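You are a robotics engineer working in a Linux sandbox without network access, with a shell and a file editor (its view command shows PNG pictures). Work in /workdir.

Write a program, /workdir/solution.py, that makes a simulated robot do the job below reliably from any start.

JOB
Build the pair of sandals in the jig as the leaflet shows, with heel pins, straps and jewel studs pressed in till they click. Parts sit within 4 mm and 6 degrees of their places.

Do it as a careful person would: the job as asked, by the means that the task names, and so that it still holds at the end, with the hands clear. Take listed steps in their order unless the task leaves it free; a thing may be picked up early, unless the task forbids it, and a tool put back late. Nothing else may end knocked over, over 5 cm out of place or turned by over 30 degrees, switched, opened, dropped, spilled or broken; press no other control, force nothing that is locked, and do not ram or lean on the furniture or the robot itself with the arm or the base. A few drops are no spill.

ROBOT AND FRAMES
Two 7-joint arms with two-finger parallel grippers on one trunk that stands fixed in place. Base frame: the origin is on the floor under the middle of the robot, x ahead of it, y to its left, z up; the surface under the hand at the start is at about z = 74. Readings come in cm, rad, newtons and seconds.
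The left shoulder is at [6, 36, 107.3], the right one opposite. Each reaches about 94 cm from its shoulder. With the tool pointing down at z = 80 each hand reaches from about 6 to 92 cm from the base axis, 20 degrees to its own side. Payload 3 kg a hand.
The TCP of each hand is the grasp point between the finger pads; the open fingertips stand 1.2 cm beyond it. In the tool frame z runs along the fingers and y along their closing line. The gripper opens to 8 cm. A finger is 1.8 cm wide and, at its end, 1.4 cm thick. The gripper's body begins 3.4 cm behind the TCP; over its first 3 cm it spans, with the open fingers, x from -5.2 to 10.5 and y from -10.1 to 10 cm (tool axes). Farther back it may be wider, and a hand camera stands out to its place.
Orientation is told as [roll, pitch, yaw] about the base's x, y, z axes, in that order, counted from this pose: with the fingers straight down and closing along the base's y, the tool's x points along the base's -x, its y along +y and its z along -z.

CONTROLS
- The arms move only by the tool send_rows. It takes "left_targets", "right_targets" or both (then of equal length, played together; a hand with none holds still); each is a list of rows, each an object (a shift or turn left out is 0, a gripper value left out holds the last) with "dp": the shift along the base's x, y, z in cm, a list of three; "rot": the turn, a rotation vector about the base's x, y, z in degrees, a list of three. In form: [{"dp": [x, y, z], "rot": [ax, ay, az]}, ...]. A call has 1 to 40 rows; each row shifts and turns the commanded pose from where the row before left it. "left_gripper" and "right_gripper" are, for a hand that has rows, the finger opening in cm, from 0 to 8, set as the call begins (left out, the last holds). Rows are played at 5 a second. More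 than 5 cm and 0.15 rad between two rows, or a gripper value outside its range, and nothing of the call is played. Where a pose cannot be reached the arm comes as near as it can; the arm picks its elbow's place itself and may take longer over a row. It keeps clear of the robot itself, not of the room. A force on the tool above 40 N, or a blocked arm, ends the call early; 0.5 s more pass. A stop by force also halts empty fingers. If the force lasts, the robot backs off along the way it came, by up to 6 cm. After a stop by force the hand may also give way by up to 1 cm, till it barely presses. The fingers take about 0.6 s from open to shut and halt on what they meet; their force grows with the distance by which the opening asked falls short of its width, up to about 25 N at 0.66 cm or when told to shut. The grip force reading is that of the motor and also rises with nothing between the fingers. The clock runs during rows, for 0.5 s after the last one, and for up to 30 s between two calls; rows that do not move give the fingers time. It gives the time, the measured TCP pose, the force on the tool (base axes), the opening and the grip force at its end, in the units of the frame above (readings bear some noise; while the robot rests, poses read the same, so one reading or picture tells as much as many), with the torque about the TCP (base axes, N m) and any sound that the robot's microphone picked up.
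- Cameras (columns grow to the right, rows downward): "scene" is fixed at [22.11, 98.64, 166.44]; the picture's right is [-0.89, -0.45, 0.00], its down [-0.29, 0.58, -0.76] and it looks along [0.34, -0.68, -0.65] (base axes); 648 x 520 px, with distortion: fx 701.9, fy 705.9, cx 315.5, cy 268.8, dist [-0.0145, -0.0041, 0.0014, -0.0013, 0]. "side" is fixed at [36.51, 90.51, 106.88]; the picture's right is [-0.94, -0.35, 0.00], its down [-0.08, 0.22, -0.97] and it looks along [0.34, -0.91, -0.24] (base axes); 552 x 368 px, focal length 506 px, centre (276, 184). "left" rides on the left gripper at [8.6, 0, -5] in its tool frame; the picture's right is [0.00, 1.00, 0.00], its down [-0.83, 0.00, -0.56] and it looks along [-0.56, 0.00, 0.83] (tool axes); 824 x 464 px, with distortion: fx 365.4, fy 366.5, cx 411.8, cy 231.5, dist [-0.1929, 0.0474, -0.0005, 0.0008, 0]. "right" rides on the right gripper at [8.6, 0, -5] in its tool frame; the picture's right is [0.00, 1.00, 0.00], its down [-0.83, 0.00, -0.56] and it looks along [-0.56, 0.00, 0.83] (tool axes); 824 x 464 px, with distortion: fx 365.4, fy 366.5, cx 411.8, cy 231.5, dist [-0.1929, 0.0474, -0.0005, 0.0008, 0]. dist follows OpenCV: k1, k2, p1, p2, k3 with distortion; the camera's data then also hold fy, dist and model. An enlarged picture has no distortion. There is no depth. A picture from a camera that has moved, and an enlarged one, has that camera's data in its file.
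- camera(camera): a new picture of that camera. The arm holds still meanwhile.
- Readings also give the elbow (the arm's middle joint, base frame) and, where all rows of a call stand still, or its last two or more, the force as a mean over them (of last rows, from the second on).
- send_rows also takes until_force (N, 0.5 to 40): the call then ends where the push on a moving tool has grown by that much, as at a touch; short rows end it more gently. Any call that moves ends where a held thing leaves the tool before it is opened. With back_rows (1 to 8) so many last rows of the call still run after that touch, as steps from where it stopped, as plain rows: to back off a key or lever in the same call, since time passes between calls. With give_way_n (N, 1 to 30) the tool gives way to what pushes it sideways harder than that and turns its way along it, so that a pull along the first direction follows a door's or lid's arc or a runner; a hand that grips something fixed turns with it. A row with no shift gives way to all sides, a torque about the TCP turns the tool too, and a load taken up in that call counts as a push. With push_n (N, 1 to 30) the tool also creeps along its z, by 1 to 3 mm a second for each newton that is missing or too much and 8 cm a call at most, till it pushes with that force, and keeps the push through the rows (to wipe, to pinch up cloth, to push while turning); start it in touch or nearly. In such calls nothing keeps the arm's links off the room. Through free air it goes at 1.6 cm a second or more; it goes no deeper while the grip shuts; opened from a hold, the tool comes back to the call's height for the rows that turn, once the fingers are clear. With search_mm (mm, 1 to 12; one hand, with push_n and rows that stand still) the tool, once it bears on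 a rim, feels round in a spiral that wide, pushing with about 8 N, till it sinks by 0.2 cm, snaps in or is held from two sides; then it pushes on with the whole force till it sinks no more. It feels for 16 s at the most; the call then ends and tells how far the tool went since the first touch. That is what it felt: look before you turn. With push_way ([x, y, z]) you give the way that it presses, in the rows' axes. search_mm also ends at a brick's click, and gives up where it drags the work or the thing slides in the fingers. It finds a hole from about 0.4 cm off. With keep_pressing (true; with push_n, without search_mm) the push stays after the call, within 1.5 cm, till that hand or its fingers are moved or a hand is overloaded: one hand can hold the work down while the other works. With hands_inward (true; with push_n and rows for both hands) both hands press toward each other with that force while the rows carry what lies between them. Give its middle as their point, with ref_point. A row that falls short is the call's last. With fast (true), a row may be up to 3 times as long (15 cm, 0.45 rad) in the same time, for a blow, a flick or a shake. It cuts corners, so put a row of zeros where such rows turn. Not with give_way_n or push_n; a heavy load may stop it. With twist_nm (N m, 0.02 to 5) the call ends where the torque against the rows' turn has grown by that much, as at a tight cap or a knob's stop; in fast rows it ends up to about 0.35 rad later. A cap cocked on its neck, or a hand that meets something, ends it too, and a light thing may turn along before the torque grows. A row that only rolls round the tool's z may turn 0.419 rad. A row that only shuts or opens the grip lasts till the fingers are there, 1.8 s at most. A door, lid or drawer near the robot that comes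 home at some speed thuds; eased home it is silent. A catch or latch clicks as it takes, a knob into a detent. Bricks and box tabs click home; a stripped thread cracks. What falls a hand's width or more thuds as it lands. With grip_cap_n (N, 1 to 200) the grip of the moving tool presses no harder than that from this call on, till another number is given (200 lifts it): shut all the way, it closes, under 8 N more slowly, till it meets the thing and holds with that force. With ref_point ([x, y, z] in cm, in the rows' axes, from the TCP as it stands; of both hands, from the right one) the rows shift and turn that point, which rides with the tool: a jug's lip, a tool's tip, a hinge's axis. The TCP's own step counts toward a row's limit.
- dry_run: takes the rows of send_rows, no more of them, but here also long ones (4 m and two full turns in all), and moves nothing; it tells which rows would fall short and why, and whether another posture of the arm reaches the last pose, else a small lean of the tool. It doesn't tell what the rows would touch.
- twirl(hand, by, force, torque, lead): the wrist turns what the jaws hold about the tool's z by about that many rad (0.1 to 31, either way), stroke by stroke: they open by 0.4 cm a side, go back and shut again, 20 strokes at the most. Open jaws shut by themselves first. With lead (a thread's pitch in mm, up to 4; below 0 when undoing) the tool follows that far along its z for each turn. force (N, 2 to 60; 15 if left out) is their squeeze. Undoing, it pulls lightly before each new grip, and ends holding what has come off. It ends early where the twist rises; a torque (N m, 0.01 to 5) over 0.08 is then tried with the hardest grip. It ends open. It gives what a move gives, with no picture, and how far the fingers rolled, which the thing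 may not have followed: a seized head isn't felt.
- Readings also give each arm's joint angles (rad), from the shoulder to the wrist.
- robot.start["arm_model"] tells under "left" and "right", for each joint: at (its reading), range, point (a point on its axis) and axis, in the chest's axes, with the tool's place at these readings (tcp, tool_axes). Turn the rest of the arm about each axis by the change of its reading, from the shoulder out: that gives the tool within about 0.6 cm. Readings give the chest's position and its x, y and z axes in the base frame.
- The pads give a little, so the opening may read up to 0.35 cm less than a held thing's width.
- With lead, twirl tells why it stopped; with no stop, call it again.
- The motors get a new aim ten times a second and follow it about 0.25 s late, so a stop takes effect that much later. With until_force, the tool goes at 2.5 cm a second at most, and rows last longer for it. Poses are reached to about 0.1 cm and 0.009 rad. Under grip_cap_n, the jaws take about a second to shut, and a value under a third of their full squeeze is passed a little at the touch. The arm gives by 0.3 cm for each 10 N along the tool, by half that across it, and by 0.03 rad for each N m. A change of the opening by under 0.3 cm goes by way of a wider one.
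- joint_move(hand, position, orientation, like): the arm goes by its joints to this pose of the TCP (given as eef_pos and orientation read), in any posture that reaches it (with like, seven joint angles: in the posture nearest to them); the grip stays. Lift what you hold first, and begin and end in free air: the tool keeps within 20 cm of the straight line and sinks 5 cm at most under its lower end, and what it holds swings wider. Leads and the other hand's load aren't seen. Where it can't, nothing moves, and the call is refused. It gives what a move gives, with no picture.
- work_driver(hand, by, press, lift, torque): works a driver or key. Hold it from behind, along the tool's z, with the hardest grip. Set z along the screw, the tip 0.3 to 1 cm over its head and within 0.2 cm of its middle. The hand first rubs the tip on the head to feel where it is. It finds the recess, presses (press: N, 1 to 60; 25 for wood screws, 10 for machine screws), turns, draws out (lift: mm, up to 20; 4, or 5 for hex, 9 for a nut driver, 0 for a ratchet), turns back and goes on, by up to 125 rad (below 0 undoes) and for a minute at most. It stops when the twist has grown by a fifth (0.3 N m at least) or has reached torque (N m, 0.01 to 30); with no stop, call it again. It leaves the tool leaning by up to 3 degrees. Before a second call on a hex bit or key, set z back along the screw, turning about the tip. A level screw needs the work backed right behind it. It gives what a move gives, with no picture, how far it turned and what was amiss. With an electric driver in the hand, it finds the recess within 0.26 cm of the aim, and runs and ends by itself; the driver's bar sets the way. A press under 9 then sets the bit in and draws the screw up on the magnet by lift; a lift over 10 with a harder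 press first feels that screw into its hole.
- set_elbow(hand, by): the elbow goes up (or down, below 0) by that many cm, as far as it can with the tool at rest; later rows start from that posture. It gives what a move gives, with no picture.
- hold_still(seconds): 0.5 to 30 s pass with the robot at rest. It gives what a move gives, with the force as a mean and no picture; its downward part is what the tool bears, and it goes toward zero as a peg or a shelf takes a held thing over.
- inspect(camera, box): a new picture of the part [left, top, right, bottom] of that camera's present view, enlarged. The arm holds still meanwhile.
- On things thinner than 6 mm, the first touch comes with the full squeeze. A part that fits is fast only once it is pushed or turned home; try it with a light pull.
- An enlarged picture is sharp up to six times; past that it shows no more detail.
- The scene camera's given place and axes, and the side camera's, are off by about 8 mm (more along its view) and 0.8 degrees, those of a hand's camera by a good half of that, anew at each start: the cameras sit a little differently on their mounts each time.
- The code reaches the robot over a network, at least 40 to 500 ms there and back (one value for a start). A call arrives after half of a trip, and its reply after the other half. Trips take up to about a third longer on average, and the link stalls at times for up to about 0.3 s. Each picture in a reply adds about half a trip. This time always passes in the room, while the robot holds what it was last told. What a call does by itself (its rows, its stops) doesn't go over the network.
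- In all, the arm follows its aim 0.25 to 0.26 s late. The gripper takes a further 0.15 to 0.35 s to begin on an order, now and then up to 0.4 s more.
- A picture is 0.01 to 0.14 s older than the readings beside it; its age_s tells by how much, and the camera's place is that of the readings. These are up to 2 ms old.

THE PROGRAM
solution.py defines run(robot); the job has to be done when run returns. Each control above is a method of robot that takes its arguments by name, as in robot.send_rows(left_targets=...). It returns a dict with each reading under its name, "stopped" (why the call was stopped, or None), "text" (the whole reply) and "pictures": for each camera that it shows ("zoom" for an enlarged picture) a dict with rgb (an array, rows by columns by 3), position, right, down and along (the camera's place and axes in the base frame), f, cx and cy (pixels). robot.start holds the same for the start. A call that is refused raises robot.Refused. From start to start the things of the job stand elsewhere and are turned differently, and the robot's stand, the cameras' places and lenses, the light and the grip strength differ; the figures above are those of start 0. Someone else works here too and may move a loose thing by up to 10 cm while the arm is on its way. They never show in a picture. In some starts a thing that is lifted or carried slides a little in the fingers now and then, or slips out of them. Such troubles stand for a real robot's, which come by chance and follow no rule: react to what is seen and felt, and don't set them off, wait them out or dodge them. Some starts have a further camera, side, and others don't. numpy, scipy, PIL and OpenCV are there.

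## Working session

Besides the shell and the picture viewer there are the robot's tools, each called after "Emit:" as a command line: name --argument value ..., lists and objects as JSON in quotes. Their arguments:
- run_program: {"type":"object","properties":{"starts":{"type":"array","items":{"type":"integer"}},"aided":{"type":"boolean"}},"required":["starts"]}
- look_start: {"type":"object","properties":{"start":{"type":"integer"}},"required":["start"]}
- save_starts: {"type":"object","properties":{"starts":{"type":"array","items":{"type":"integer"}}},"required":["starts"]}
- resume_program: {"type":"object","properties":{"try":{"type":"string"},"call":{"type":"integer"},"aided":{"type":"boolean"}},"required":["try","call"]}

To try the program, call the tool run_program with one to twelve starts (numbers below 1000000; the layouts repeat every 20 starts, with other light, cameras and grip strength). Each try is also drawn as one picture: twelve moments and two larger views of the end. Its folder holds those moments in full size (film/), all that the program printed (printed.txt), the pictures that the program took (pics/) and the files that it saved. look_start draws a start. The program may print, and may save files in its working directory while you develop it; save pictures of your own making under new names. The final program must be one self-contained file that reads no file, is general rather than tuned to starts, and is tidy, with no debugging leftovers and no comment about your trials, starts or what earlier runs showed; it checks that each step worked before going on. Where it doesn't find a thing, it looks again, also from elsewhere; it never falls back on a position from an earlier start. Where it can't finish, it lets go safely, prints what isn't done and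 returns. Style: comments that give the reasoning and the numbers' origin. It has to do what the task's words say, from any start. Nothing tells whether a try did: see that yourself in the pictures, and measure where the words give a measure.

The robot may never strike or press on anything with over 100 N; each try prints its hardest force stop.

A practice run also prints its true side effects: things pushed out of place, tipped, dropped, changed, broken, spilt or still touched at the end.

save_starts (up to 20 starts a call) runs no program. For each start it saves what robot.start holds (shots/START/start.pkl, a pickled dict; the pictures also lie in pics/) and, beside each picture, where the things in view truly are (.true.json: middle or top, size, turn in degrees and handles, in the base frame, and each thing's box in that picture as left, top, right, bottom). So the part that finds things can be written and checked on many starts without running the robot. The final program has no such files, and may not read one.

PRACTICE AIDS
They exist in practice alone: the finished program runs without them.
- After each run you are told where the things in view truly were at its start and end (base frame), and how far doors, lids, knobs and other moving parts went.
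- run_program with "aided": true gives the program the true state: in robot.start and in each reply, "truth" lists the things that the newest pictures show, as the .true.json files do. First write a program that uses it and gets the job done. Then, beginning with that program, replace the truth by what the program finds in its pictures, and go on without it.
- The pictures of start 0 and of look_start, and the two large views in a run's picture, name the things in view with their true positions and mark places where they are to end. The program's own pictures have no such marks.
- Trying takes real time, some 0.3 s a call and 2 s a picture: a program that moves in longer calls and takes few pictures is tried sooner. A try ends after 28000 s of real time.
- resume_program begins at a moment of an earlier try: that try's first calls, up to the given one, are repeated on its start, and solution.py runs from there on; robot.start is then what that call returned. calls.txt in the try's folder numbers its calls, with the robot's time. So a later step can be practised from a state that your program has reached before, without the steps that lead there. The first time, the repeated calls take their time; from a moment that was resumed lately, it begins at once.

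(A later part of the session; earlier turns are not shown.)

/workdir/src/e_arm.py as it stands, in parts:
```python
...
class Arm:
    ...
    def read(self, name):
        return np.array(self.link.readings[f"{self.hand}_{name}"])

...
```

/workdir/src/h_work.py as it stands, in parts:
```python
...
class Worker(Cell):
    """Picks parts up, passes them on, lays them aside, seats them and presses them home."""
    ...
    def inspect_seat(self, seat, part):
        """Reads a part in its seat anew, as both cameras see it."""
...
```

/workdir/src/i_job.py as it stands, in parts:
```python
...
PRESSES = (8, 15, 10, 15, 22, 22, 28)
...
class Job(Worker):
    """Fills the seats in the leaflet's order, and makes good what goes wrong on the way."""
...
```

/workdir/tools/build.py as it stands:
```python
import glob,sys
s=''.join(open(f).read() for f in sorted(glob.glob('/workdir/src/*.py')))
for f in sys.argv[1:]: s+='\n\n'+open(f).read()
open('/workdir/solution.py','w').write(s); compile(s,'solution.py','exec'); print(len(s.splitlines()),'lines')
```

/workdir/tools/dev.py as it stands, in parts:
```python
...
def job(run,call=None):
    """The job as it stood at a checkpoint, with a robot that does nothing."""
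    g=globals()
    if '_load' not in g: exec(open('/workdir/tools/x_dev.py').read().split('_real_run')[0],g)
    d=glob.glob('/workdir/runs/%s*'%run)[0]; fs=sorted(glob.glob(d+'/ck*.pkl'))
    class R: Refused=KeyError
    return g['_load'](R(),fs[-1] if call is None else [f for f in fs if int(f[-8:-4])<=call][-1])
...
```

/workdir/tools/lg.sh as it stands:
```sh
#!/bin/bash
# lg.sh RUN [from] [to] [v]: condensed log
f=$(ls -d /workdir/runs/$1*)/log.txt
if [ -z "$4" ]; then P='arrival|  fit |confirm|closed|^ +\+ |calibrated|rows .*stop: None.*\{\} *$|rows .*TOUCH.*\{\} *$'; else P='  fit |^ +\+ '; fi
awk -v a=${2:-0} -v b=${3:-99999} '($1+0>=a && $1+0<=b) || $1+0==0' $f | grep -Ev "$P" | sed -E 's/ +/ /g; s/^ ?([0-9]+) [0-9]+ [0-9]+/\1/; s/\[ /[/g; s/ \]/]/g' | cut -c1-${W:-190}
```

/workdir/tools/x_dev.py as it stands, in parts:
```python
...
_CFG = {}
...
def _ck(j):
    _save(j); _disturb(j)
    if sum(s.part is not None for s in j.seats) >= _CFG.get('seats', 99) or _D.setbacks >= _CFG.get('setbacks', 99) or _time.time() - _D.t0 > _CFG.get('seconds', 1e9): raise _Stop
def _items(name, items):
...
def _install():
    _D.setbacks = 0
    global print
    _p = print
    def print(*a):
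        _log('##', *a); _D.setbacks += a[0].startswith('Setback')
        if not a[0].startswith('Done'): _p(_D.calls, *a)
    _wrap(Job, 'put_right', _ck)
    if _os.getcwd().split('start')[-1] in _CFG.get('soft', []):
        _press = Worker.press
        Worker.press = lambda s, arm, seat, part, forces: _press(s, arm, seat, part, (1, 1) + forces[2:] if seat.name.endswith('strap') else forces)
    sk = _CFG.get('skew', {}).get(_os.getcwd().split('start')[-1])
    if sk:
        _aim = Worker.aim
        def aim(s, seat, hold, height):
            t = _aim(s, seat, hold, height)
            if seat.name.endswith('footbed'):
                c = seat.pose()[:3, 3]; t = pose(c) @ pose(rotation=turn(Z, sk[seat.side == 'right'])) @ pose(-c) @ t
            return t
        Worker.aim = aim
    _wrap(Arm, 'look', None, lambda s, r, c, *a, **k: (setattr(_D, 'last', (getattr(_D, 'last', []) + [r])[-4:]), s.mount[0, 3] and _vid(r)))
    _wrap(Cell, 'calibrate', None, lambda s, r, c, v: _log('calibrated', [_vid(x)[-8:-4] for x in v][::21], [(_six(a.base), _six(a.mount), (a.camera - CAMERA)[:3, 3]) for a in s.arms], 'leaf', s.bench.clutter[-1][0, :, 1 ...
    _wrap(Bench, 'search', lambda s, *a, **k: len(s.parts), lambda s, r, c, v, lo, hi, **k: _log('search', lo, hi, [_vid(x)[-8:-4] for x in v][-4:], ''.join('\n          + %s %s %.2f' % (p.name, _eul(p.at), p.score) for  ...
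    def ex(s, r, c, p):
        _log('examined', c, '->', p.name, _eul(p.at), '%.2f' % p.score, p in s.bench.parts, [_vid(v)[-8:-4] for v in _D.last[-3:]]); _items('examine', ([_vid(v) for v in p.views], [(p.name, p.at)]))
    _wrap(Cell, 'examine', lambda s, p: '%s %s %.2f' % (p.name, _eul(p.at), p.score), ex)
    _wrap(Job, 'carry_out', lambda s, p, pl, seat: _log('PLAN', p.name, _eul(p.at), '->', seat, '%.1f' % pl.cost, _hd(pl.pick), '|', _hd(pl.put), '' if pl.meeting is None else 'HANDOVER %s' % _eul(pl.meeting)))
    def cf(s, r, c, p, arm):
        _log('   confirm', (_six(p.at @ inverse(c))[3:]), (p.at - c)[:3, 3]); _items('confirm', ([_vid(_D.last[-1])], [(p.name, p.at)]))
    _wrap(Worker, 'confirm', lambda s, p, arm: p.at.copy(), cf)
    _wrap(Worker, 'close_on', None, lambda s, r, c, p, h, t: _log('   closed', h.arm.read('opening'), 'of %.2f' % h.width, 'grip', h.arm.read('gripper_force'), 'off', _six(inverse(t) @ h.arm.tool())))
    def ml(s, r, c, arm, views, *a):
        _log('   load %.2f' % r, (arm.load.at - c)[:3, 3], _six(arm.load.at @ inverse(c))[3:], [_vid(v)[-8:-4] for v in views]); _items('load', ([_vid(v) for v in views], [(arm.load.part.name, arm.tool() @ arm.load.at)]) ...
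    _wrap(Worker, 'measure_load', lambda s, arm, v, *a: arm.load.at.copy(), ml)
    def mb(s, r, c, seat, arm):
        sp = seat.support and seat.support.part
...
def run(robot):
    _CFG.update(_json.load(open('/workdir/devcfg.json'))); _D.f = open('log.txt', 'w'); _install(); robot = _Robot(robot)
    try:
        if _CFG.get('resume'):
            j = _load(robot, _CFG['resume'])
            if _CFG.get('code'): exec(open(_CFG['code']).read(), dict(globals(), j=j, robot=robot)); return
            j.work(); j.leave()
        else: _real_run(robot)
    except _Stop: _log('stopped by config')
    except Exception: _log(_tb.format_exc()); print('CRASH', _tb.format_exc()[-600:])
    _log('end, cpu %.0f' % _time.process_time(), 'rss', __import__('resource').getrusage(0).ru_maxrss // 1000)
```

```bash
cd /workdir; sed -n 1174,1186p runs/034_start212/log.txt | cut -c1-200; echo; sed -n 1106,1118p runs/034_start215/log.txt | cut -c1-200; echo; W=170 tools/lg.sh 034_start216 735 865 | grep -v "load\|support\|let go" | head -50
```

```text
 778 1390 1938       rows right 10 {'push_n': 1} stop: None F [-0.6, -0.4, 1.8] op 0.0 {} ('', [64.36, 1.94, 81.71])
 779 1392 1941       rows right 4 {} stop: None F [-0.6, 1.0, 0.1] op 0.0 {} 
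 779 1392 1941          arrival [0.15 0.02 0.14 0.   0.   0.  ]
 780 1394 1942       rows right 2 {'right_gripper': 8.0} stop: None F [0.2, -0.4, -0.2] op 7.97 {} 
 781 1399 1947       rows right 16 {} stop: None F [-0.2, -0.2, 0.1] op 7.97 {} 
 781 1399 1947          arrival [-0.05  0.09  0.14  0.27 -0.1   0.08]
 783 1403 1950       rows left 13 {'left_gripper': 8.0} stop: None F [0.6, 0.3, 0.7] op 7.94 {} 
 783 1403 1950          arrival [ 0.15  0.09 -0.13  0.11  0.2  -0.14]
 783 1403 1950    pressed 1
 785 1403 1953          fit <genexpr> 0.88 0.79 
 785 1403 1953          fit <genexpr> 0.87 0.79 
 785 1403 1953          fit <genexpr> 0.88 0.79 
 785 1403 1953    seat [0.06 0.01] [11.78 -4.92  1.9   0.16 -0.06 -0.3 ] wanted [11.83 -4.93  1.9   0.    0.   -0.17]

 754 1174 1719       rows right 10 {'push_n': 1} stop: None F [0.0, -0.8, 2.6] op 0.01 {} ('', [64.52, 1.98, 81.69])
 755 1175 1721       rows right 4 {} stop: None F [0.0, -0.5, 0.9] op 0.01 {} 
 755 1175 1721          arrival [-0.1   0.01  0.    0.    0.    0.  ]
 756 1177 1722       rows right 2 {'right_gripper': 8.0} stop: None F [-0.2, 0.4, -0.2] op 7.98 {} 
 757 1181 1724       rows right 16 {} stop: None F [0.1, 1.1, 0.6] op 7.98 {} 
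 757 1181 1724          arrival [ 0.05 -0.18 -0.04  0.01  0.24  0.06]
 759 1183 1725       rows left 4 {'left_gripper': 8.0} stop: None F [-0.1, -0.6, 0.5] op 8.0 {} 
 759 1183 1725          arrival [ 0.06  0.02  0.05 -0.04  0.14 -0.23]
 759 1183 1725    pressed 1
 761 1183 1728          fit <genexpr> 0.87 0.76 
 761 1183 1728          fit <genexpr> 0.86 0.76 
 761 1183 1728          fit <genexpr> 0.86 0.76 
 761 1183 1728    seat [0.11 0.1 ] [11.91  4.96  1.97  0.47  0.04 -0.22] wanted [11.9   5.01  1.9   0.    0.    0.29]

743 ## Setback: the left footbed of the left sandal doesn't lie as it did
760 examined left footbed [0.04 5.01 5.47 -0.13 -0.14 0.27] 0.00 -> left footbed [-0.11 5.95 5.68 7.67 -1.24 -0.14] 0.73 True ['v171', 'v172', 'v173']
766 examined tall strap [11.87 4.98 1.96 0.29 0.1 -179.62] 0.00 -> tall strap [11.89 6.38 2.48 -7.44 1.78 179.77] 0.80 True ['v173', 'v174', 'v175']
773 examined pin [0.06 4.98 5.95 0.52 0.31 165.03] 0.00 -> pin [-0.1 5.84 6.19 -7.21 -0.3 163.29] 0.80 True ['v175', 'v176', 'v177']
779 examined low strap [-8.88 16.97 0.92 -0. -0. -179.91] 0.00 -> low strap [-8.66 16.75 1. -0.01 0.09 174.92] 0.82 True ['v177', 'v178', 'v179']
785 examined left footbed [-0.11 5.95 5.68 7.67 -1.24 -0.14] 0.73 -> left footbed [-0.12 5.97 5.71 7.65 -1.32 -0.19] 0.81 True ['v179', 'v180', 'v181']
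785 PUT BACK left footbed of the left sandal [-0.12 5.97 5.71 7.65 -1.32 -0.19]
804 examined left footbed [0. 5. 5.4 0. 0. 0.] 0.00 -> left footbed [0.06 4.98 5.69 -1.47 0.68 0.07] 0.79 True ['v181', 'v182', 'v183']
805 PLAN low strap [-8.66 16.75 1. -0.01 0.09 174.92] -> low strap of the left sandal 1.5 l w6.2/7.2 th8 lean8 yaw-5 c0.3 | l w6.2/7.2 th8 lean8 yaw0 c0.3 
831 rows left 11 {'until_force': 5} stop: stopped in row 11 (left hand): TOUCH F [-0.1, 0.1, -0.9] op 6.05 {'heard': 'snap'} 
835 seat [0.12 0.21] [15.92 4.96 2.02 1.55 -0.63 179.84] wanted [15.88 4.94 1.9 0. 0. -0.04]
841 rows left 10 {'push_n': 1} stop: None F [0.3, -0.1, 2.3] op 0.01 {} ('', [68.39, 17.02, 80.04])
846 pressed 1
848 seat [0.08 0.23] [15.88 4.93 2.07 0.7 -1.38 -179.89] wanted [15.88 4.94 1.9 0. 0. -0.04]
848 ## Done: low strap of the left sandal
858 examined left footbed [0.01 5.02 5.69 -1.21 0.52 -0.04] 0.79 -> left footbed [0.09 4.95 5.66 -0.18 0.48 -0.15] 0.75 True ['v194', 'v195', 'v196']
858 PUT BACK left footbed of the left sandal [0.09 4.95 5.66 -0.18 0.48 -0.15]
```

View /workdir/view/a.png

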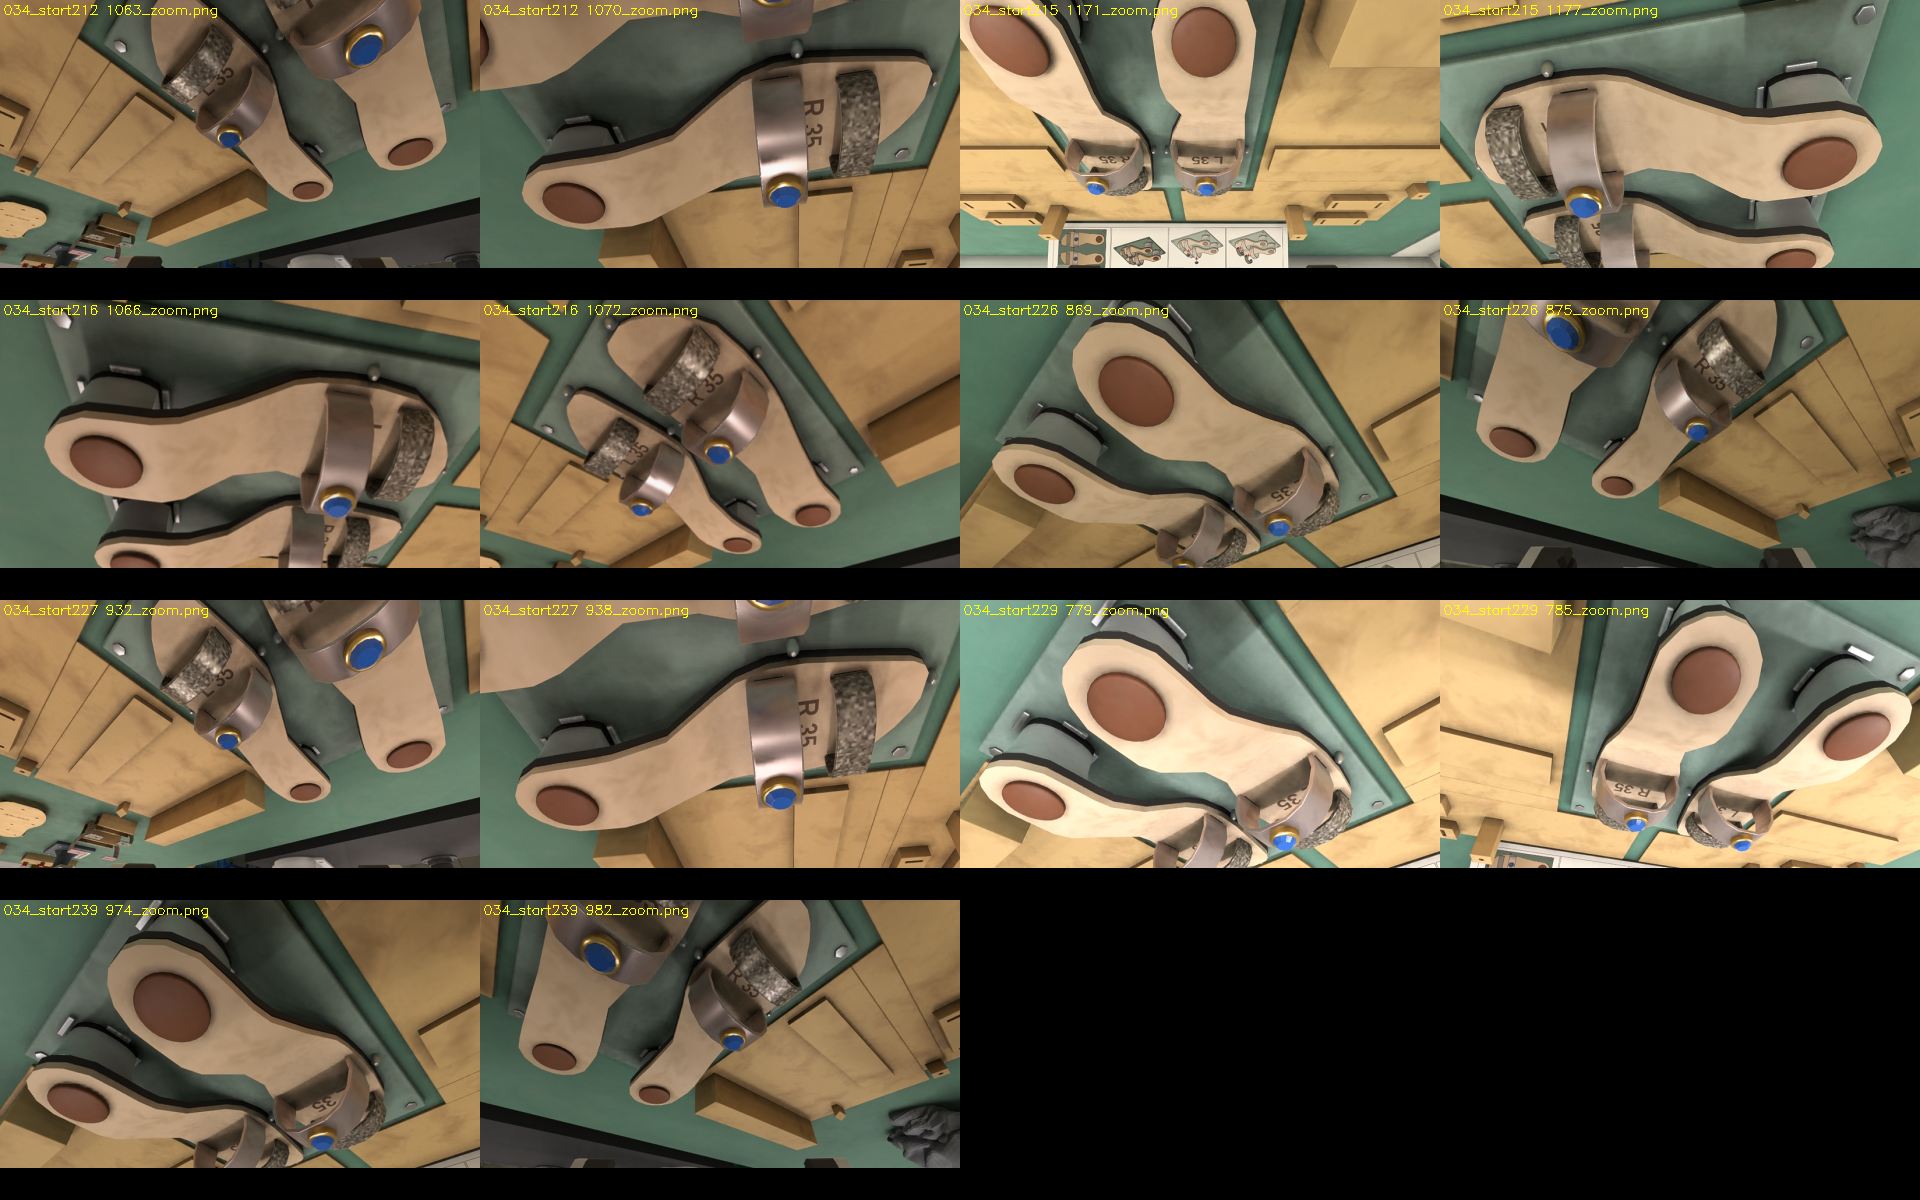

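```bash
cd /workdir; python - <<'E'
s=open('tools/x_dev.py').read()
a=s.index("        _press = Worker.press"); b=s.index("    sk = _CFG.get('skew'")
s=s[:a]+"""        _press = Worker.press
        def press(s, arm, seat, part, forces):
            if not seat.name.endswith('strap'): return _press(s, arm, seat, part, forces)
            f, kept = arm.follow, [0]
            def follow(path, *a, **k):
                r = f(path, *a, **k)
                if k.get('push_n') in (8, 15): kept[0] += s.link.clicks; s.link.clicks = 0
                elif k.get('push_n'): s.link.clicks += kept[0]; kept[0] = 0
                return r
            arm.follow = follow
            try: _press(s, arm, seat, part, PRESSES)
            finally: del arm.follow
        Worker.press = press
        _finish = Job.finish
        def finish(s, seat, part, arm):
            if seat.name.endswith('strap') and s.link.clicks and not part.checks: s.press(arm, seat, part, PRESSES); s.inspect_seat(seat, part)
            return _finish(s, seat, part, arm)
        Job.finish = finish
"""+s[b:]
open('tools/x_dev.py','w').write(s)
import json
json.dump({"setbacks":12,"verbose":1,"fits":1,"seconds":3000,"soft":["241","245"]},open('devcfg.json','w'))
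E
python tools/build.py tools/x_dev.py
```

```text
3122 lines
```

Emit:
run_program --starts '[241,245,244,248,250,254,257]' --aided true

```text
start 241: the program ran to its end; ended at 1218 s after 745 calls; force stops 0; side effects: none; picture: runs/035_start241/film.png
truly, at the start (base frame, cm): heel tip middle [79.5, 1.7, 75.3], turned 4.0 degrees; pegged heel middle [80.3, 9.4, 76.6], turned -1.0 degrees; left slotted sole middle [53.6, -1.2, 77.4], turned -102.0 degrees; bent shank middle [76.0, 35.3, 74.1], turned -4.0 degrees; left footbed middle [60.0, 25.6, 76.3], turned -102.0 degrees; heel tip middle [79.1, -7.7, 75.3], turned -120.0 degrees; pegged heel middle [79.4, -15.0, 76.6], turned 0.0 degrees; right slotted sole middle [61.1, -19.5, 77.3], turned 0.0 degrees; bent shank middle [49.4, -44.6, 74.1], turned -7.0 degrees; right footbed middle [61.1, -30.6, 77.2], turned 0.0 degrees; padded heel pin middle [70.4, 12.3, 75.6], turned -72.0 degrees; tall silver strap middle [89.7, 29.7, 76.8], turned -7.0 degrees; low glitter strap middle [75.7, 19.5, 76.3], turned 25.0 degrees; jewel stud middle [74.5, 11.7, 75.2], turned -112.0 degrees; padded heel pin middle [65.7, -6.8, 75.7], turned 134.0 degrees; tall silver strap middle [77.0, -29.8, 77.4], turned 0.0 degrees
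truly, at the end (base frame, cm): heel tip middle [52.4, 2.0, 75.7], turned -1.0 degrees; pegged heel middle [52.3, 2.1, 77.6], turned -1.0 degrees; left slotted sole middle [61.1, 2.0, 77.1], turned -1.0 degrees; bent shank middle [55.8, 2.0, 77.6], turned -1.0 degrees; left footbed middle [61.1, 2.0, 77.6], turned -1.0 degrees; heel tip middle [52.4, -7.9, 75.7], turned -1.0 degrees; pegged heel middle [52.3, -8.0, 77.6], turned 0.0 degrees; right slotted sole middle [61.1, -8.1, 77.1], turned 0.0 degrees; bent shank middle [55.8, -8.0, 77.6], turned -1.0 degrees; right footbed middle [61.1, -8.1, 77.6], turned 0.0 degrees; padded heel pin middle [52.6, 2.0, 77.8], turned -108.0 degrees; tall silver strap middle [64.5, 1.9, 77.7], turned 180.0 degrees; low glitter strap middle [68.5, 1.9, 76.9], turned 179.0 degrees; jewel stud middle [64.5, 1.9, 80.7], turned 48.0 degrees; padded heel pin middle [52.6, -7.9, 77.7], turned -84.0 degrees; tall silver strap middle [64.5, -8.1, 77.7], turned 0.0 degrees

start 245: the program ran to its end; ended at 1371 s after 743 calls; force stops 0; side effects: none; picture: runs/035_start245/film.png
truly, at the start (base frame, cm): heel tip middle [94.2, 36.5, 74.9], turned 52.0 degrees; pegged heel middle [80.0, 19.6, 76.6], turned 3.0 degrees; left slotted sole middle [61.1, 23.5, 77.3], turned 0.0 degrees; bent shank middle [60.2, 48.9, 74.1], turned -168.0 degrees; left footbed middle [61.1, 34.6, 77.2], turned 0.0 degrees; heel tip middle [79.6, 3.2, 75.3], turned 0.0 degrees; pegged heel middle [88.7, -28.0, 76.2], turned 43.0 degrees; right slotted sole middle [51.1, -1.2, 76.7], turned 20.0 degrees; bent shank middle [52.0, -31.0, 77.1], turned -40.0 degrees; right footbed middle [61.1, -20.6, 77.2], turned 0.0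 degrees; padded heel pin middle [81.5, 46.1, 74.9], turned -147.0 degrees; tall silver strap middle [56.5, 13.9, 77.6], turned -127.0 degrees; low glitter strap middle [77.8, 10.3, 76.1], turned 9.0 degrees; jewel stud middle [64.9, 41.6, 75.2], turned 153.0 degrees; padded heel pin middle [78.9, -33.4, 74.9], turned -24.0 degrees; tall silver strap middle [72.7, -10.8, 77.2], turned 27.0 degrees
truly, at the end (base frame, cm): heel tip middle [52.4, 12.0, 75.7], turned 0.0 degrees; pegged heel middle [52.3, 12.0, 77.6], turned 0.0 degrees; left slotted sole middle [61.1, 12.1, 77.1], turned 0.0 degrees; bent shank middle [55.8, 12.0, 77.6], turned 0.0 degrees; left footbed middle [61.1, 12.0, 77.6], turned 0.0 degrees; heel tip middle [52.4, 2.1, 75.7], turned 0.0 degrees; pegged heel middle [52.3, 2.1, 77.6], turned -1.0 degrees; right slotted sole middle [61.1, 2.1, 77.1], turned 0.0 degrees; right footbed middle [61.2, 2.0, 77.6], turned -1.0 degrees; padded heel pin middle [52.7, 12.0, 77.7], turned -95.0 degrees; tall silver strap middle [43.6, 52.0, 76.8], turned -90.0 degrees; low glitter strap middle [77.8, 10.3, 76.1], turned 9.0 degrees; jewel stud middle [64.9, 41.6, 75.2], turned 153.0 degrees; padded heel pin middle [78.9, -33.4, 74.9], turned -24.0 degrees; tall silver strap middle [72.7, -10.8, 77.2], turned 27.0 degrees; low glitter strap middle [89.4, -18.8, 75.9], turned 90.0 degrees
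135 Setback: the fingers didn't close on the heel tip as they should
350 Setback: the heel doesn't lie as it did
449 Setback: the fingers didn't close on the heel as they should
469 Setback: the left camera can't get a view
636 Setback: the left footbed doesn't lie as it did

start 244: the program ran to its end; ended at 869 s after 475 calls; force stops 0; side effects: none; picture: runs/035_start244/film.png
truly, at the start (base frame, cm): heel tip middle [78.5, 1.4, 75.3], turned 133.0 degrees; pegged heel middle [62.8, 15.0, 76.6], turned -72.0 degrees; left slotted sole middle [58.5, 1.1, 76.6], turned 160.0 degrees; bent shank middle [73.4, 36.9, 74.3], turned 68.0 degrees; left footbed middle [61.1, 24.6, 77.2], turned 0.0 degrees; heel tip middle [76.0, -7.1, 75.3], turned 31.0 degrees; pegged heel middle [79.2, -14.9, 76.6], turned 52.0 degrees; right slotted sole middle [61.1, -19.5, 77.3], turned 0.0 degrees; bent shank middle [46.9, -21.0, 74.1], turned 85.0 degrees; right footbed middle [61.1, -30.6, 77.2], turned 0.0 degrees; padded heel pin middle [71.1, 15.6, 75.7], turned 45.0 degrees; tall silver strap middle [59.6, 33.9, 77.0], turned 156.0 degrees; low glitter strap middle [79.8, 13.1, 76.3], turned 67.0 degrees; jewel stud middle [81.0, 29.7, 75.2], turned -2.0 degrees; padded heel pin middle [83.5, -42.3, 74.9], turned 5.0 degrees; tall silver strap middle [53.8, -12.2, 77.6], turned -102.0 degrees
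truly, at the end (base frame, cm): heel tip middle [52.4, -8.0, 75.7], turned 0.0 degrees; pegged heel middle [52.0, -0.5, 77.6], turned 12.0 degrees; left slotted sole middle [60.6, 1.1, 77.1], turned 11.0 degrees; bent shank middle [55.4, 0.2, 77.6], turned 12.0 degrees; left footbed middle [61.1, 24.6, 77.2], turned 0.0 degrees; heel tip middle [52.3, 2.0, 75.7], turned 1.0 degrees; pegged heel middle [52.3, -7.9, 77.6], turned 0.0 degrees; right slotted sole middle [61.2, -7.9, 77.1], turned 0.0 degrees; bent shank middle [46.9, -21.0, 74.1], turned 85.0 degrees; right footbed middle [61.1, -30.6, 77.2], turned 0.0 degrees; padded heel pin middle [71.1, 15.6, 75.7], turned 45.0 degrees; tall silver strap middle [59.6, 33.9, 77.0], turned 156.0 degrees; low glitter strap middle [79.8, 13.1, 76.3], turned 67.0 degrees; jewel stud middle [81.0, 29.7, 75.2], turned -2.0 degrees; padded heel pin middle [83.5, -42.3, 74.9], turned 5.0 degrees; tall silver strap middle [43.6, 14.0, 76.8], turned 0.0 degrees
331 Setback: the shank isn't in its place
354 Setback: the fingers didn't close on the shank as they should
367 Setback: the hand met something on its way to the shank
384 Setback: the fingers didn't close on the shank as they should
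410 Setback: the fingers didn't close on the shank as they should
430 Setback: the fingers didn't close on the shank as they should
445 Setback: the hands can't get at the shank
451 Setback: the hands can't get at the shank
457 Setback: the hands can't get at the shank
463 Setback: the hands can't get at the shank
469 Setback: the hands can't get at the shank
475 Setback: the hands can't get at the shank

start 248: the program ran to its end; ended at 1650 s after 806 calls; force stops 0; side effects: none; picture: runs/035_start248/film.png
truly, at the start (base frame, cm): heel tip middle [77.3, 26.1, 75.3], turned 114.0 degrees; pegged heel middle [88.2, 37.6, 76.2], turned 120.0 degrees; left slotted sole middle [61.1, 28.5, 77.3], turned 0.0 degrees; bent shank middle [56.2, 52.7, 74.1], turned -178.0 degrees; left footbed middle [61.1, 39.6, 77.2], turned 0.0 degrees; heel tip middle [79.4, -20.2, 75.3], turned 20.0 degrees; pegged heel middle [78.4, -0.9, 76.6], turned 169.0 degrees; right slotted sole middle [61.1, -4.5, 77.3], turned 0.0 degrees; bent shank middle [61.9, -29.7, 74.1], turned 32.0 degrees; right footbed middle [52.6, 13.1, 76.6], turned 2.0 degrees; padded heel pin middle [81.0, 43.9, 76.0], turned -135.0 degrees; tall silver strap middle [91.0, 45.7, 76.8], turned 111.0 degrees; low glitter strap middle [87.4, 52.3, 75.9], turned -85.0 degrees; jewel stud middle [68.6, 18.6, 75.6], turned -91.0 degrees; padded heel pin middle [83.7, -29.4, 74.9], turned 159.0 degrees; tall silver strap middle [64.5, -19.7, 77.2], turned 8.0 degrees
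truly, at the end (base frame, cm): heel tip middle [52.3, 16.9, 75.7], turned 0.0 degrees; pegged heel middle [52.2, 16.9, 77.6], turned 0.0 degrees; left slotted sole middle [61.0, 17.0, 77.1], turned 0.0 degrees; bent shank middle [55.7, 17.0, 77.6], turned 0.0 degrees; left footbed middle [61.1, 17.0, 77.6], turned 0.0 degrees; heel tip middle [52.3, 6.9, 75.7], turned -1.0 degrees; pegged heel middle [52.2, 6.9, 77.6], turned 0.0 degrees; right slotted sole middle [61.0, 6.9, 77.1], turned 0.0 degrees; bent shank middle [55.7, 6.9, 77.6], turned 0.0 degrees; right footbed middle [61.0, 6.9, 77.6], turned 0.0 degrees; padded heel pin middle [52.6, 16.9, 77.7], turned 96.0 degrees; tall silver strap middle [64.4, 17.0, 77.7], turned -179.0 degrees; low glitter strap middle [68.4, 17.0, 76.9], turned -180.0 degrees; jewel stud middle [64.4, 17.0, 80.7], turned -94.0 degrees; padded heel pin middle [52.5, 6.9, 77.8], turned -64.0 degrees; tall silver strap middle [64.4, 6.9, 77.7], turned 0.0 degrees
465 Setback: the pin slipped out of the left hand

start 250: the program ran to its end; ended at 1162 s after 694 calls; force stops 0; side effects: none; picture: runs/035_start250/film.png
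truly, at the start (base frame, cm): heel tip middle [80.2, 3.8, 75.3], turned 19.0 degrees; pegged heel middle [79.4, 10.5, 76.6], turned 5.0 degrees; left slotted sole middle [61.1, 13.5, 77.3], turned 0.0 degrees; bent shank middle [58.3, 37.4, 74.1], turned -13.0 degrees; left footbed middle [61.1, 24.6, 77.2], turned 0.0 degrees; heel tip middle [76.4, -7.7, 75.3], turned -94.0 degrees; pegged heel middle [78.8, -14.9, 76.6], turned -47.0 degrees; right slotted sole middle [61.1, -19.5, 77.3], turned 0.0 degrees; bent shank middle [62.0, -39.8, 75.2], turned -43.0 degrees; right footbed middle [61.1, -30.6, 77.2], turned 0.0 degrees; padded heel pin middle [86.6, 31.4, 76.6], turned 75.0 degrees; tall silver strap middle [79.8, 31.3, 77.0], turned -173.0 degrees; low glitter strap middle [72.8, 35.2, 75.9], turned -115.0 degrees; jewel stud middle [91.9, 26.8, 74.8], turned -122.0 degrees; padded heel pin middle [59.9, -2.2, 75.7], turned -104.0 degrees; tall silver strap middle [77.0, -29.8, 77.4], turned 0.0 degrees
truly, at the end (base frame, cm): heel tip middle [52.3, -8.0, 75.7], turned -1.0 degrees; pegged heel middle [52.3, 2.1, 77.6], turned 0.0 degrees; left slotted sole middle [61.1, 2.0, 77.1], turned 0.0 degrees; bent shank middle [55.8, 2.0, 77.6], turned -1.0 degrees; left footbed middle [61.1, 2.1, 77.6], turned 0.0 degrees; heel tip middle [52.4, 2.1, 75.7], turned 0.0 degrees; pegged heel middle [52.3, -8.0, 77.6], turned 0.0 degrees; right slotted sole middle [61.1, -8.0, 77.1], turned 0.0 degrees; bent shank middle [55.7, -8.0, 77.6], turned 1.0 degrees; right footbed middle [61.1, -8.0, 77.6], turned 0.0 degrees; padded heel pin middle [52.7, 2.1, 77.7], turned 119.0 degrees; tall silver strap middle [64.5, 2.0, 77.7], turned 180.0 degrees;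 low glitter strap middle [68.5, 2.0, 76.9], turned 180.0 degrees; jewel stud middle [64.5, 2.0, 80.7], turned 143.0 degrees; padded heel pin middle [52.6, -8.0, 77.7], turned -105.0 degrees; tall silver strap middle [64.5, -8.0, 77.7], turned 0.0 degrees

start 254: the program ran to its end; ended at 1466 s after 964 calls; force stops 0; side effects: none; picture: runs/035_start254/film.png
truly, at the start (base frame, cm): heel tip middle [77.3, 5.8, 75.3], turned -146.0 degrees; pegged heel middle [79.7, 38.7, 76.2], turned 162.0 degrees; left slotted sole middle [61.1, 13.5, 77.3], turned 0.0 degrees; bent shank middle [55.7, 32.8, 77.5], turned 0.0 degrees; left footbed middle [61.1, 24.6, 77.2], turned 0.0 degrees; heel tip middle [76.8, 13.2, 75.3], turned -163.0 degrees; pegged heel middle [60.6, -21.2, 76.6], turned 97.0 degrees; right slotted sole middle [62.5, -8.0, 76.6], turned -176.0 degrees; bent shank middle [59.2, -39.4, 75.0], turned -148.0 degrees; right footbed middle [61.1, -30.6, 77.2], turned 0.0 degrees; padded heel pin middle [69.0, 34.6, 75.2], turned -164.0 degrees; tall silver strap middle [64.1, 0.9, 77.6], turned 98.0 degrees; low glitter strap middle [77.1, 18.8, 75.3], turned 66.0 degrees; jewel stud middle [49.4, 39.8, 74.8], turned 39.0 degrees; padded heel pin middle [71.7, -44.5, 74.9], turned 30.0 degrees; tall silver strap middle [81.1, -42.7, 76.8], turned -23.0 degrees
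truly, at the end (base frame, cm): heel tip middle [52.2, -8.0, 75.7], turned 1.0 degrees; pegged heel middle [52.3, 2.0, 77.6], turned 0.0 degrees; left slotted sole middle [61.1, 2.0, 77.1], turned 0.0 degrees; bent shank middle [55.8, 2.0, 77.6], turned 0.0 degrees; left footbed middle [61.1, 2.0, 77.6], turned 0.0 degrees; heel tip middle [52.4, 2.0, 75.7], turned 0.0 degrees; pegged heel middle [52.2, -8.0, 77.6], turned 1.0 degrees; right slotted sole middle [60.9, -7.9, 77.1], turned 1.0 degrees; bent shank middle [55.6, -8.1, 77.6], turned 1.0 degrees; right footbed middle [61.0, -7.9, 77.6], turned 1.0 degrees; padded heel pin middle [52.7, 2.0, 77.7], turned -90.0 degrees; tall silver strap middle [64.5, 2.0, 77.7], turned -180.0 degrees; low glitter strap middle [68.5, 2.0, 76.9], turned -180.0 degrees; jewel stud middle [64.5, 2.0, 80.7], turned -54.0 degrees; padded heel pin middle [52.5, -8.0, 77.8], turned 70.0 degrees; tall silver strap middle [64.3, -7.9, 77.7], turned 0.0 degrees
406 Setback: the shank slipped out of the right hand
536 Setback: the right footbed slipped out of the right hand
795 Setback: the fingers would be in the way of the low strap

start 257: the program ran to its end; ended at 1447 s after 777 calls; force stops 0; side effects: none; picture: runs/035_start257/film.png
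truly, at the start (base frame, cm): heel tip middle [79.5, 11.8, 75.3], turned -6.0 degrees; pegged heel middle [79.9, 18.5, 76.6], turned -1.0 degrees; left slotted sole middle [61.1, 23.5, 77.3], turned 0.0 degrees; bent shank middle [82.4, 44.9, 74.3], turned 79.0 degrees; left footbed middle [61.1, 34.6, 77.2], turned 0.0 degrees; heel tip middle [91.8, -18.5, 74.9], turned 160.0 degrees; pegged heel middle [78.9, -5.7, 76.6], turned -131.0 degrees; right slotted sole middle [61.1, -9.5, 77.3], turned 0.0 degrees; bent shank middle [57.2, -30.9, 74.3], turned -79.0 degrees; right footbed middle [61.1, -20.6, 77.2], turned 0.0 degrees; padded heel pin middle [59.5, 7.7, 75.7], turned -3.0 degrees; tall silver strap middle [72.1, 3.5, 77.6], turned 28.0 degrees; low glitter strap middle [94.9, 34.5, 75.9], turned -60.0 degrees; jewel stud middle [75.2, 44.3, 74.8], turned 81.0 degrees; padded heel pin middle [71.1, 11.8, 75.7], turned -89.0 degrees; tall silver strap middle [83.6, -33.2, 76.8], turned 122.0 degrees
truly, at the end (base frame, cm): heel tip middle [52.4, 12.1, 75.7], turned -1.0 degrees; pegged heel middle [52.3, 12.1, 77.6], turned -1.0 degrees; left slotted sole middle [61.2, 12.0, 77.1], turned -1.0 degrees; bent shank middle [55.8, 12.1, 77.6], turned 0.0 degrees; left footbed middle [61.2, 12.0, 77.6], turned -1.0 degrees; heel tip middle [52.4, 1.9, 75.7], turned 0.0 degrees; pegged heel middle [52.3, 1.9, 77.6], turned 0.0 degrees; right slotted sole middle [61.2, 2.0, 77.1], turned 0.0 degrees; bent shank middle [55.9, 1.9, 77.6], turned 0.0 degrees; right footbed middle [61.2, 2.0, 77.6], turned 1.0 degrees; padded heel pin middle [52.7, 1.9, 77.8], turned -104.0 degrees; tall silver strap middle [64.6, 11.9, 77.7], turned -1.0 degrees; low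 glitter strap middle [68.6, 11.9, 76.8], turned -1.0 degrees; jewel stud middle [64.6, 11.9, 80.7], turned 21.0 degrees; padded heel pin middle [52.6, 12.0, 77.8], turned -40.0 degrees; tall silver strap middle [64.6, 2.0, 77.7], turned -180.0 degrees
```

```bash
cd /workdir; tail -3 runs/035_start245/log.txt | cut -c1-200; for r in runs/035_*; do echo $r $(tail -1 $r/log.txt); done; W=200 tools/lg.sh 035_start244 275 460 | head -90
```

```text
 743 1371 3060 ## Done: pin of the left sandal
 743 1371 3060 stopped by config
 743 1371 3060 end, cpu 532 rss 634
runs/035_start241 745 1218 2488 end, cpu 181 rss 415
runs/035_start244 475 868 2095 end, cpu 597 rss 617
runs/035_start245 743 1371 3060 end, cpu 532 rss 634
runs/035_start248 806 1650 3001 end, cpu 316 rss 595
runs/035_start250 694 1162 2224 end, cpu 200 rss 430
runs/035_start254 964 1466 2854 end, cpu 283 rss 502
runs/035_start257 777 1447 2677 end, cpu 228 rss 558
277 let go at [0.1 -4.94 4.97 0.08 0.12 -0.25]
281 seat [0.03 0.14] [0.08 -4.94 4.9 0.16 -0.11 -0.23] wanted [0.08 -4.95 4.8 0. 0. -0.21]
281 ## Done: right sole of the right sandal
293 examined shank [19.51 36.66 0.97 -0.21 -15.24 67.8] 0.97 -> shank [19.52 36.69 1.06 1.61 -15.24 66.96] 0.71 True ['v079', 'v080', 'v081']
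295 PLAN shank [19.52 36.69 1.06 1.61 -15.24 66.96] -> shank of the left sandal 1.9 l w1.5/2.5 th8 lean6 yaw67 c0.2 | l w1.5/2.5 th8 lean8 yaw0 c0.6 
306 load 0.95 [-0.07 -0.08 0.07] [0.67 -0.34 -0.49] ['v083']
312 load 0.88 [0.07 0.01 -0.05] [-0.22 0.22 0.63] ['v084', 'v085']
312 support [0.01 4.85 4.89 0.03 0.02 0.91] part [0.05 4.67 7.59 0.24 0.02 0.06]
314 let go at [-0.04 4.93 5.71 0.07 -0.06 0.79]
318 seat [0.13 0.25] [0.02 4.91 5.34 -3.88 -0.33 1.16] wanted [0.01 4.85 5.2 0. 0. 0.91]
324 rows left 10 {'push_n': 8} stop: None F [-2.7, 1.1, 8.0] op 0.0 {} ('', [52.64, 1.8, 80.56])
329 pressed 0
331 ## Setback: the shank isn't in its place
332 UNWIND left [1.72 0.49 -2.26 2.56 0.45 0.96 -0.87] False
333 unwound [-0.46 -0.31 -0.07 2.58 -0.03 0.88 -0.51] [0.03 -0.04 0.02 0.01 0.06 -0.11] None
342 examined shank [0.02 4.91 5.34 -3.88 -0.33 1.16] 0.00 -> shank [-0.35 4.66 6.6 0.04 4.08 1.68] 0.91 True ['v090', 'v091', 'v092']
344 PLAN shank [-0.35 4.66 6.6 0.04 4.08 1.68] -> shank of the left sandal 1.3 l w1.5/2.5 th0 lean4 yaw-178 c0.0 | l w1.5/2.5 th0 lean0 yaw-179 c0.4 
354 ## Setback: the fingers didn't close on the shank as they should
360 examined shank [-0.36 4.67 6.6 -0.53 4.08 1.92] 0.00 -> shank [-0.24 4.65 6.61 0.2 4.01 2.25] 0.88 True ['v093', 'v094', 'v095']
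361 PLAN shank [-0.24 4.65 6.61 0.2 4.01 2.25] -> shank of the left sandal 1.5 l w1.5/2.5 th0 lean4 yaw2 c0.0 | l w1.5/2.5 th0 lean0 yaw0 c0.4 
367 ## Setback: the hand met something on its way to the shank
373 examined shank [-0.25 4.64 6.61 0.11 4.07 2.3] 0.00 -> shank [-0.28 4.63 6.64 0.23 4.2 2.08] 0.89 True ['v096', 'v097', 'v098']
374 PLAN shank [-0.28 4.63 6.64 0.23 4.2 2.08] -> shank of the left sandal 1.5 l w1.5/2.5 th0 lean4 yaw-177 c0.0 | l w1.5/2.5 th0 lean0 yaw-179 c0.4 
384 ## Setback: the fingers didn't close on the shank as they should
393 search [-7.68 -5.71] [13.28 15.25] ['v100', 'v101', 'v102'] 
393 examined shank [-0.28 4.65 6.67 -0.18 3.95 2.4] 0.00 -> shank [-0.28 4.65 6.67 -0.18 3.95 2.4] 0.00 False ['v100', 'v101', 'v102']
399 examined shank [-0.19 2.81 6.39 10.54 2.07 6.05] 0.84 -> shank [-0.19 2.76 6.39 10.85 2.13 5.88] 0.81 True ['v102', 'v103', 'v104']
400 PLAN shank [-0.19 2.76 6.39 10.85 2.13 5.88] -> shank of the left sandal 1.5 l w1.5/2.5 th0 lean11 yaw-174 c0.3 | l w1.5/2.5 th0 lean0 yaw-179 c0.4 
410 ## Setback: the fingers didn't close on the shank as they should
419 examined shank [-0.19 2.79 6.42 10.69 1.53 6.14] 0.00 -> shank [-0.02 1.11 6.25 8.47 1.83 13.79] 0.76 True ['v106', 'v107', 'v108']
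420 PLAN shank [-0.02 1.11 6.25 8.47 1.83 13.79] -> shank of the left sandal 1.4 l w1.5/2.5 th0 lean8 yaw13 c0.2 | l w1.5/2.5 th0 lean0 yaw0 c0.4 
430 ## Setback: the fingers didn't close on the shank as they should
439 search [-7.5 -8.4] [13.46 12.56] ['v110', 'v111', 'v112'] 
439 examined shank [-0.03 1.12 6.24 7.99 1.8 13.83] 0.00 -> shank [-0.03 1.12 6.24 7.99 1.8 13.83] 0.00 False ['v110', 'v111', 'v112']
445 examined shank [-0.25 2.58 5.36 0.07 0.26 11.61] 0.85 -> shank [-0.25 2.59 5.34 0.03 0.17 11.62] 0.81 True ['v112', 'v113', 'v114']
445 ## Setback: the hands can't get at the shank
451 examined shank [-0.25 2.59 5.34 0.03 0.17 11.62] 0.00 -> shank [-0.22 2.6 5.34 0. 0.01 11.72] 0.96 True ['v114', 'v115', 'v116']
451 ## Setback: the hands can't get at the shank
457 examined shank [-0.22 2.6 5.34 0. 0.01 11.72] 0.00 -> shank [-0.25 2.61 5.35 -0.02 0.16 11.58] 0.88 True ['v116', 'v117', 'v118']
457 ## Setback: the hands can't get at the shank
```

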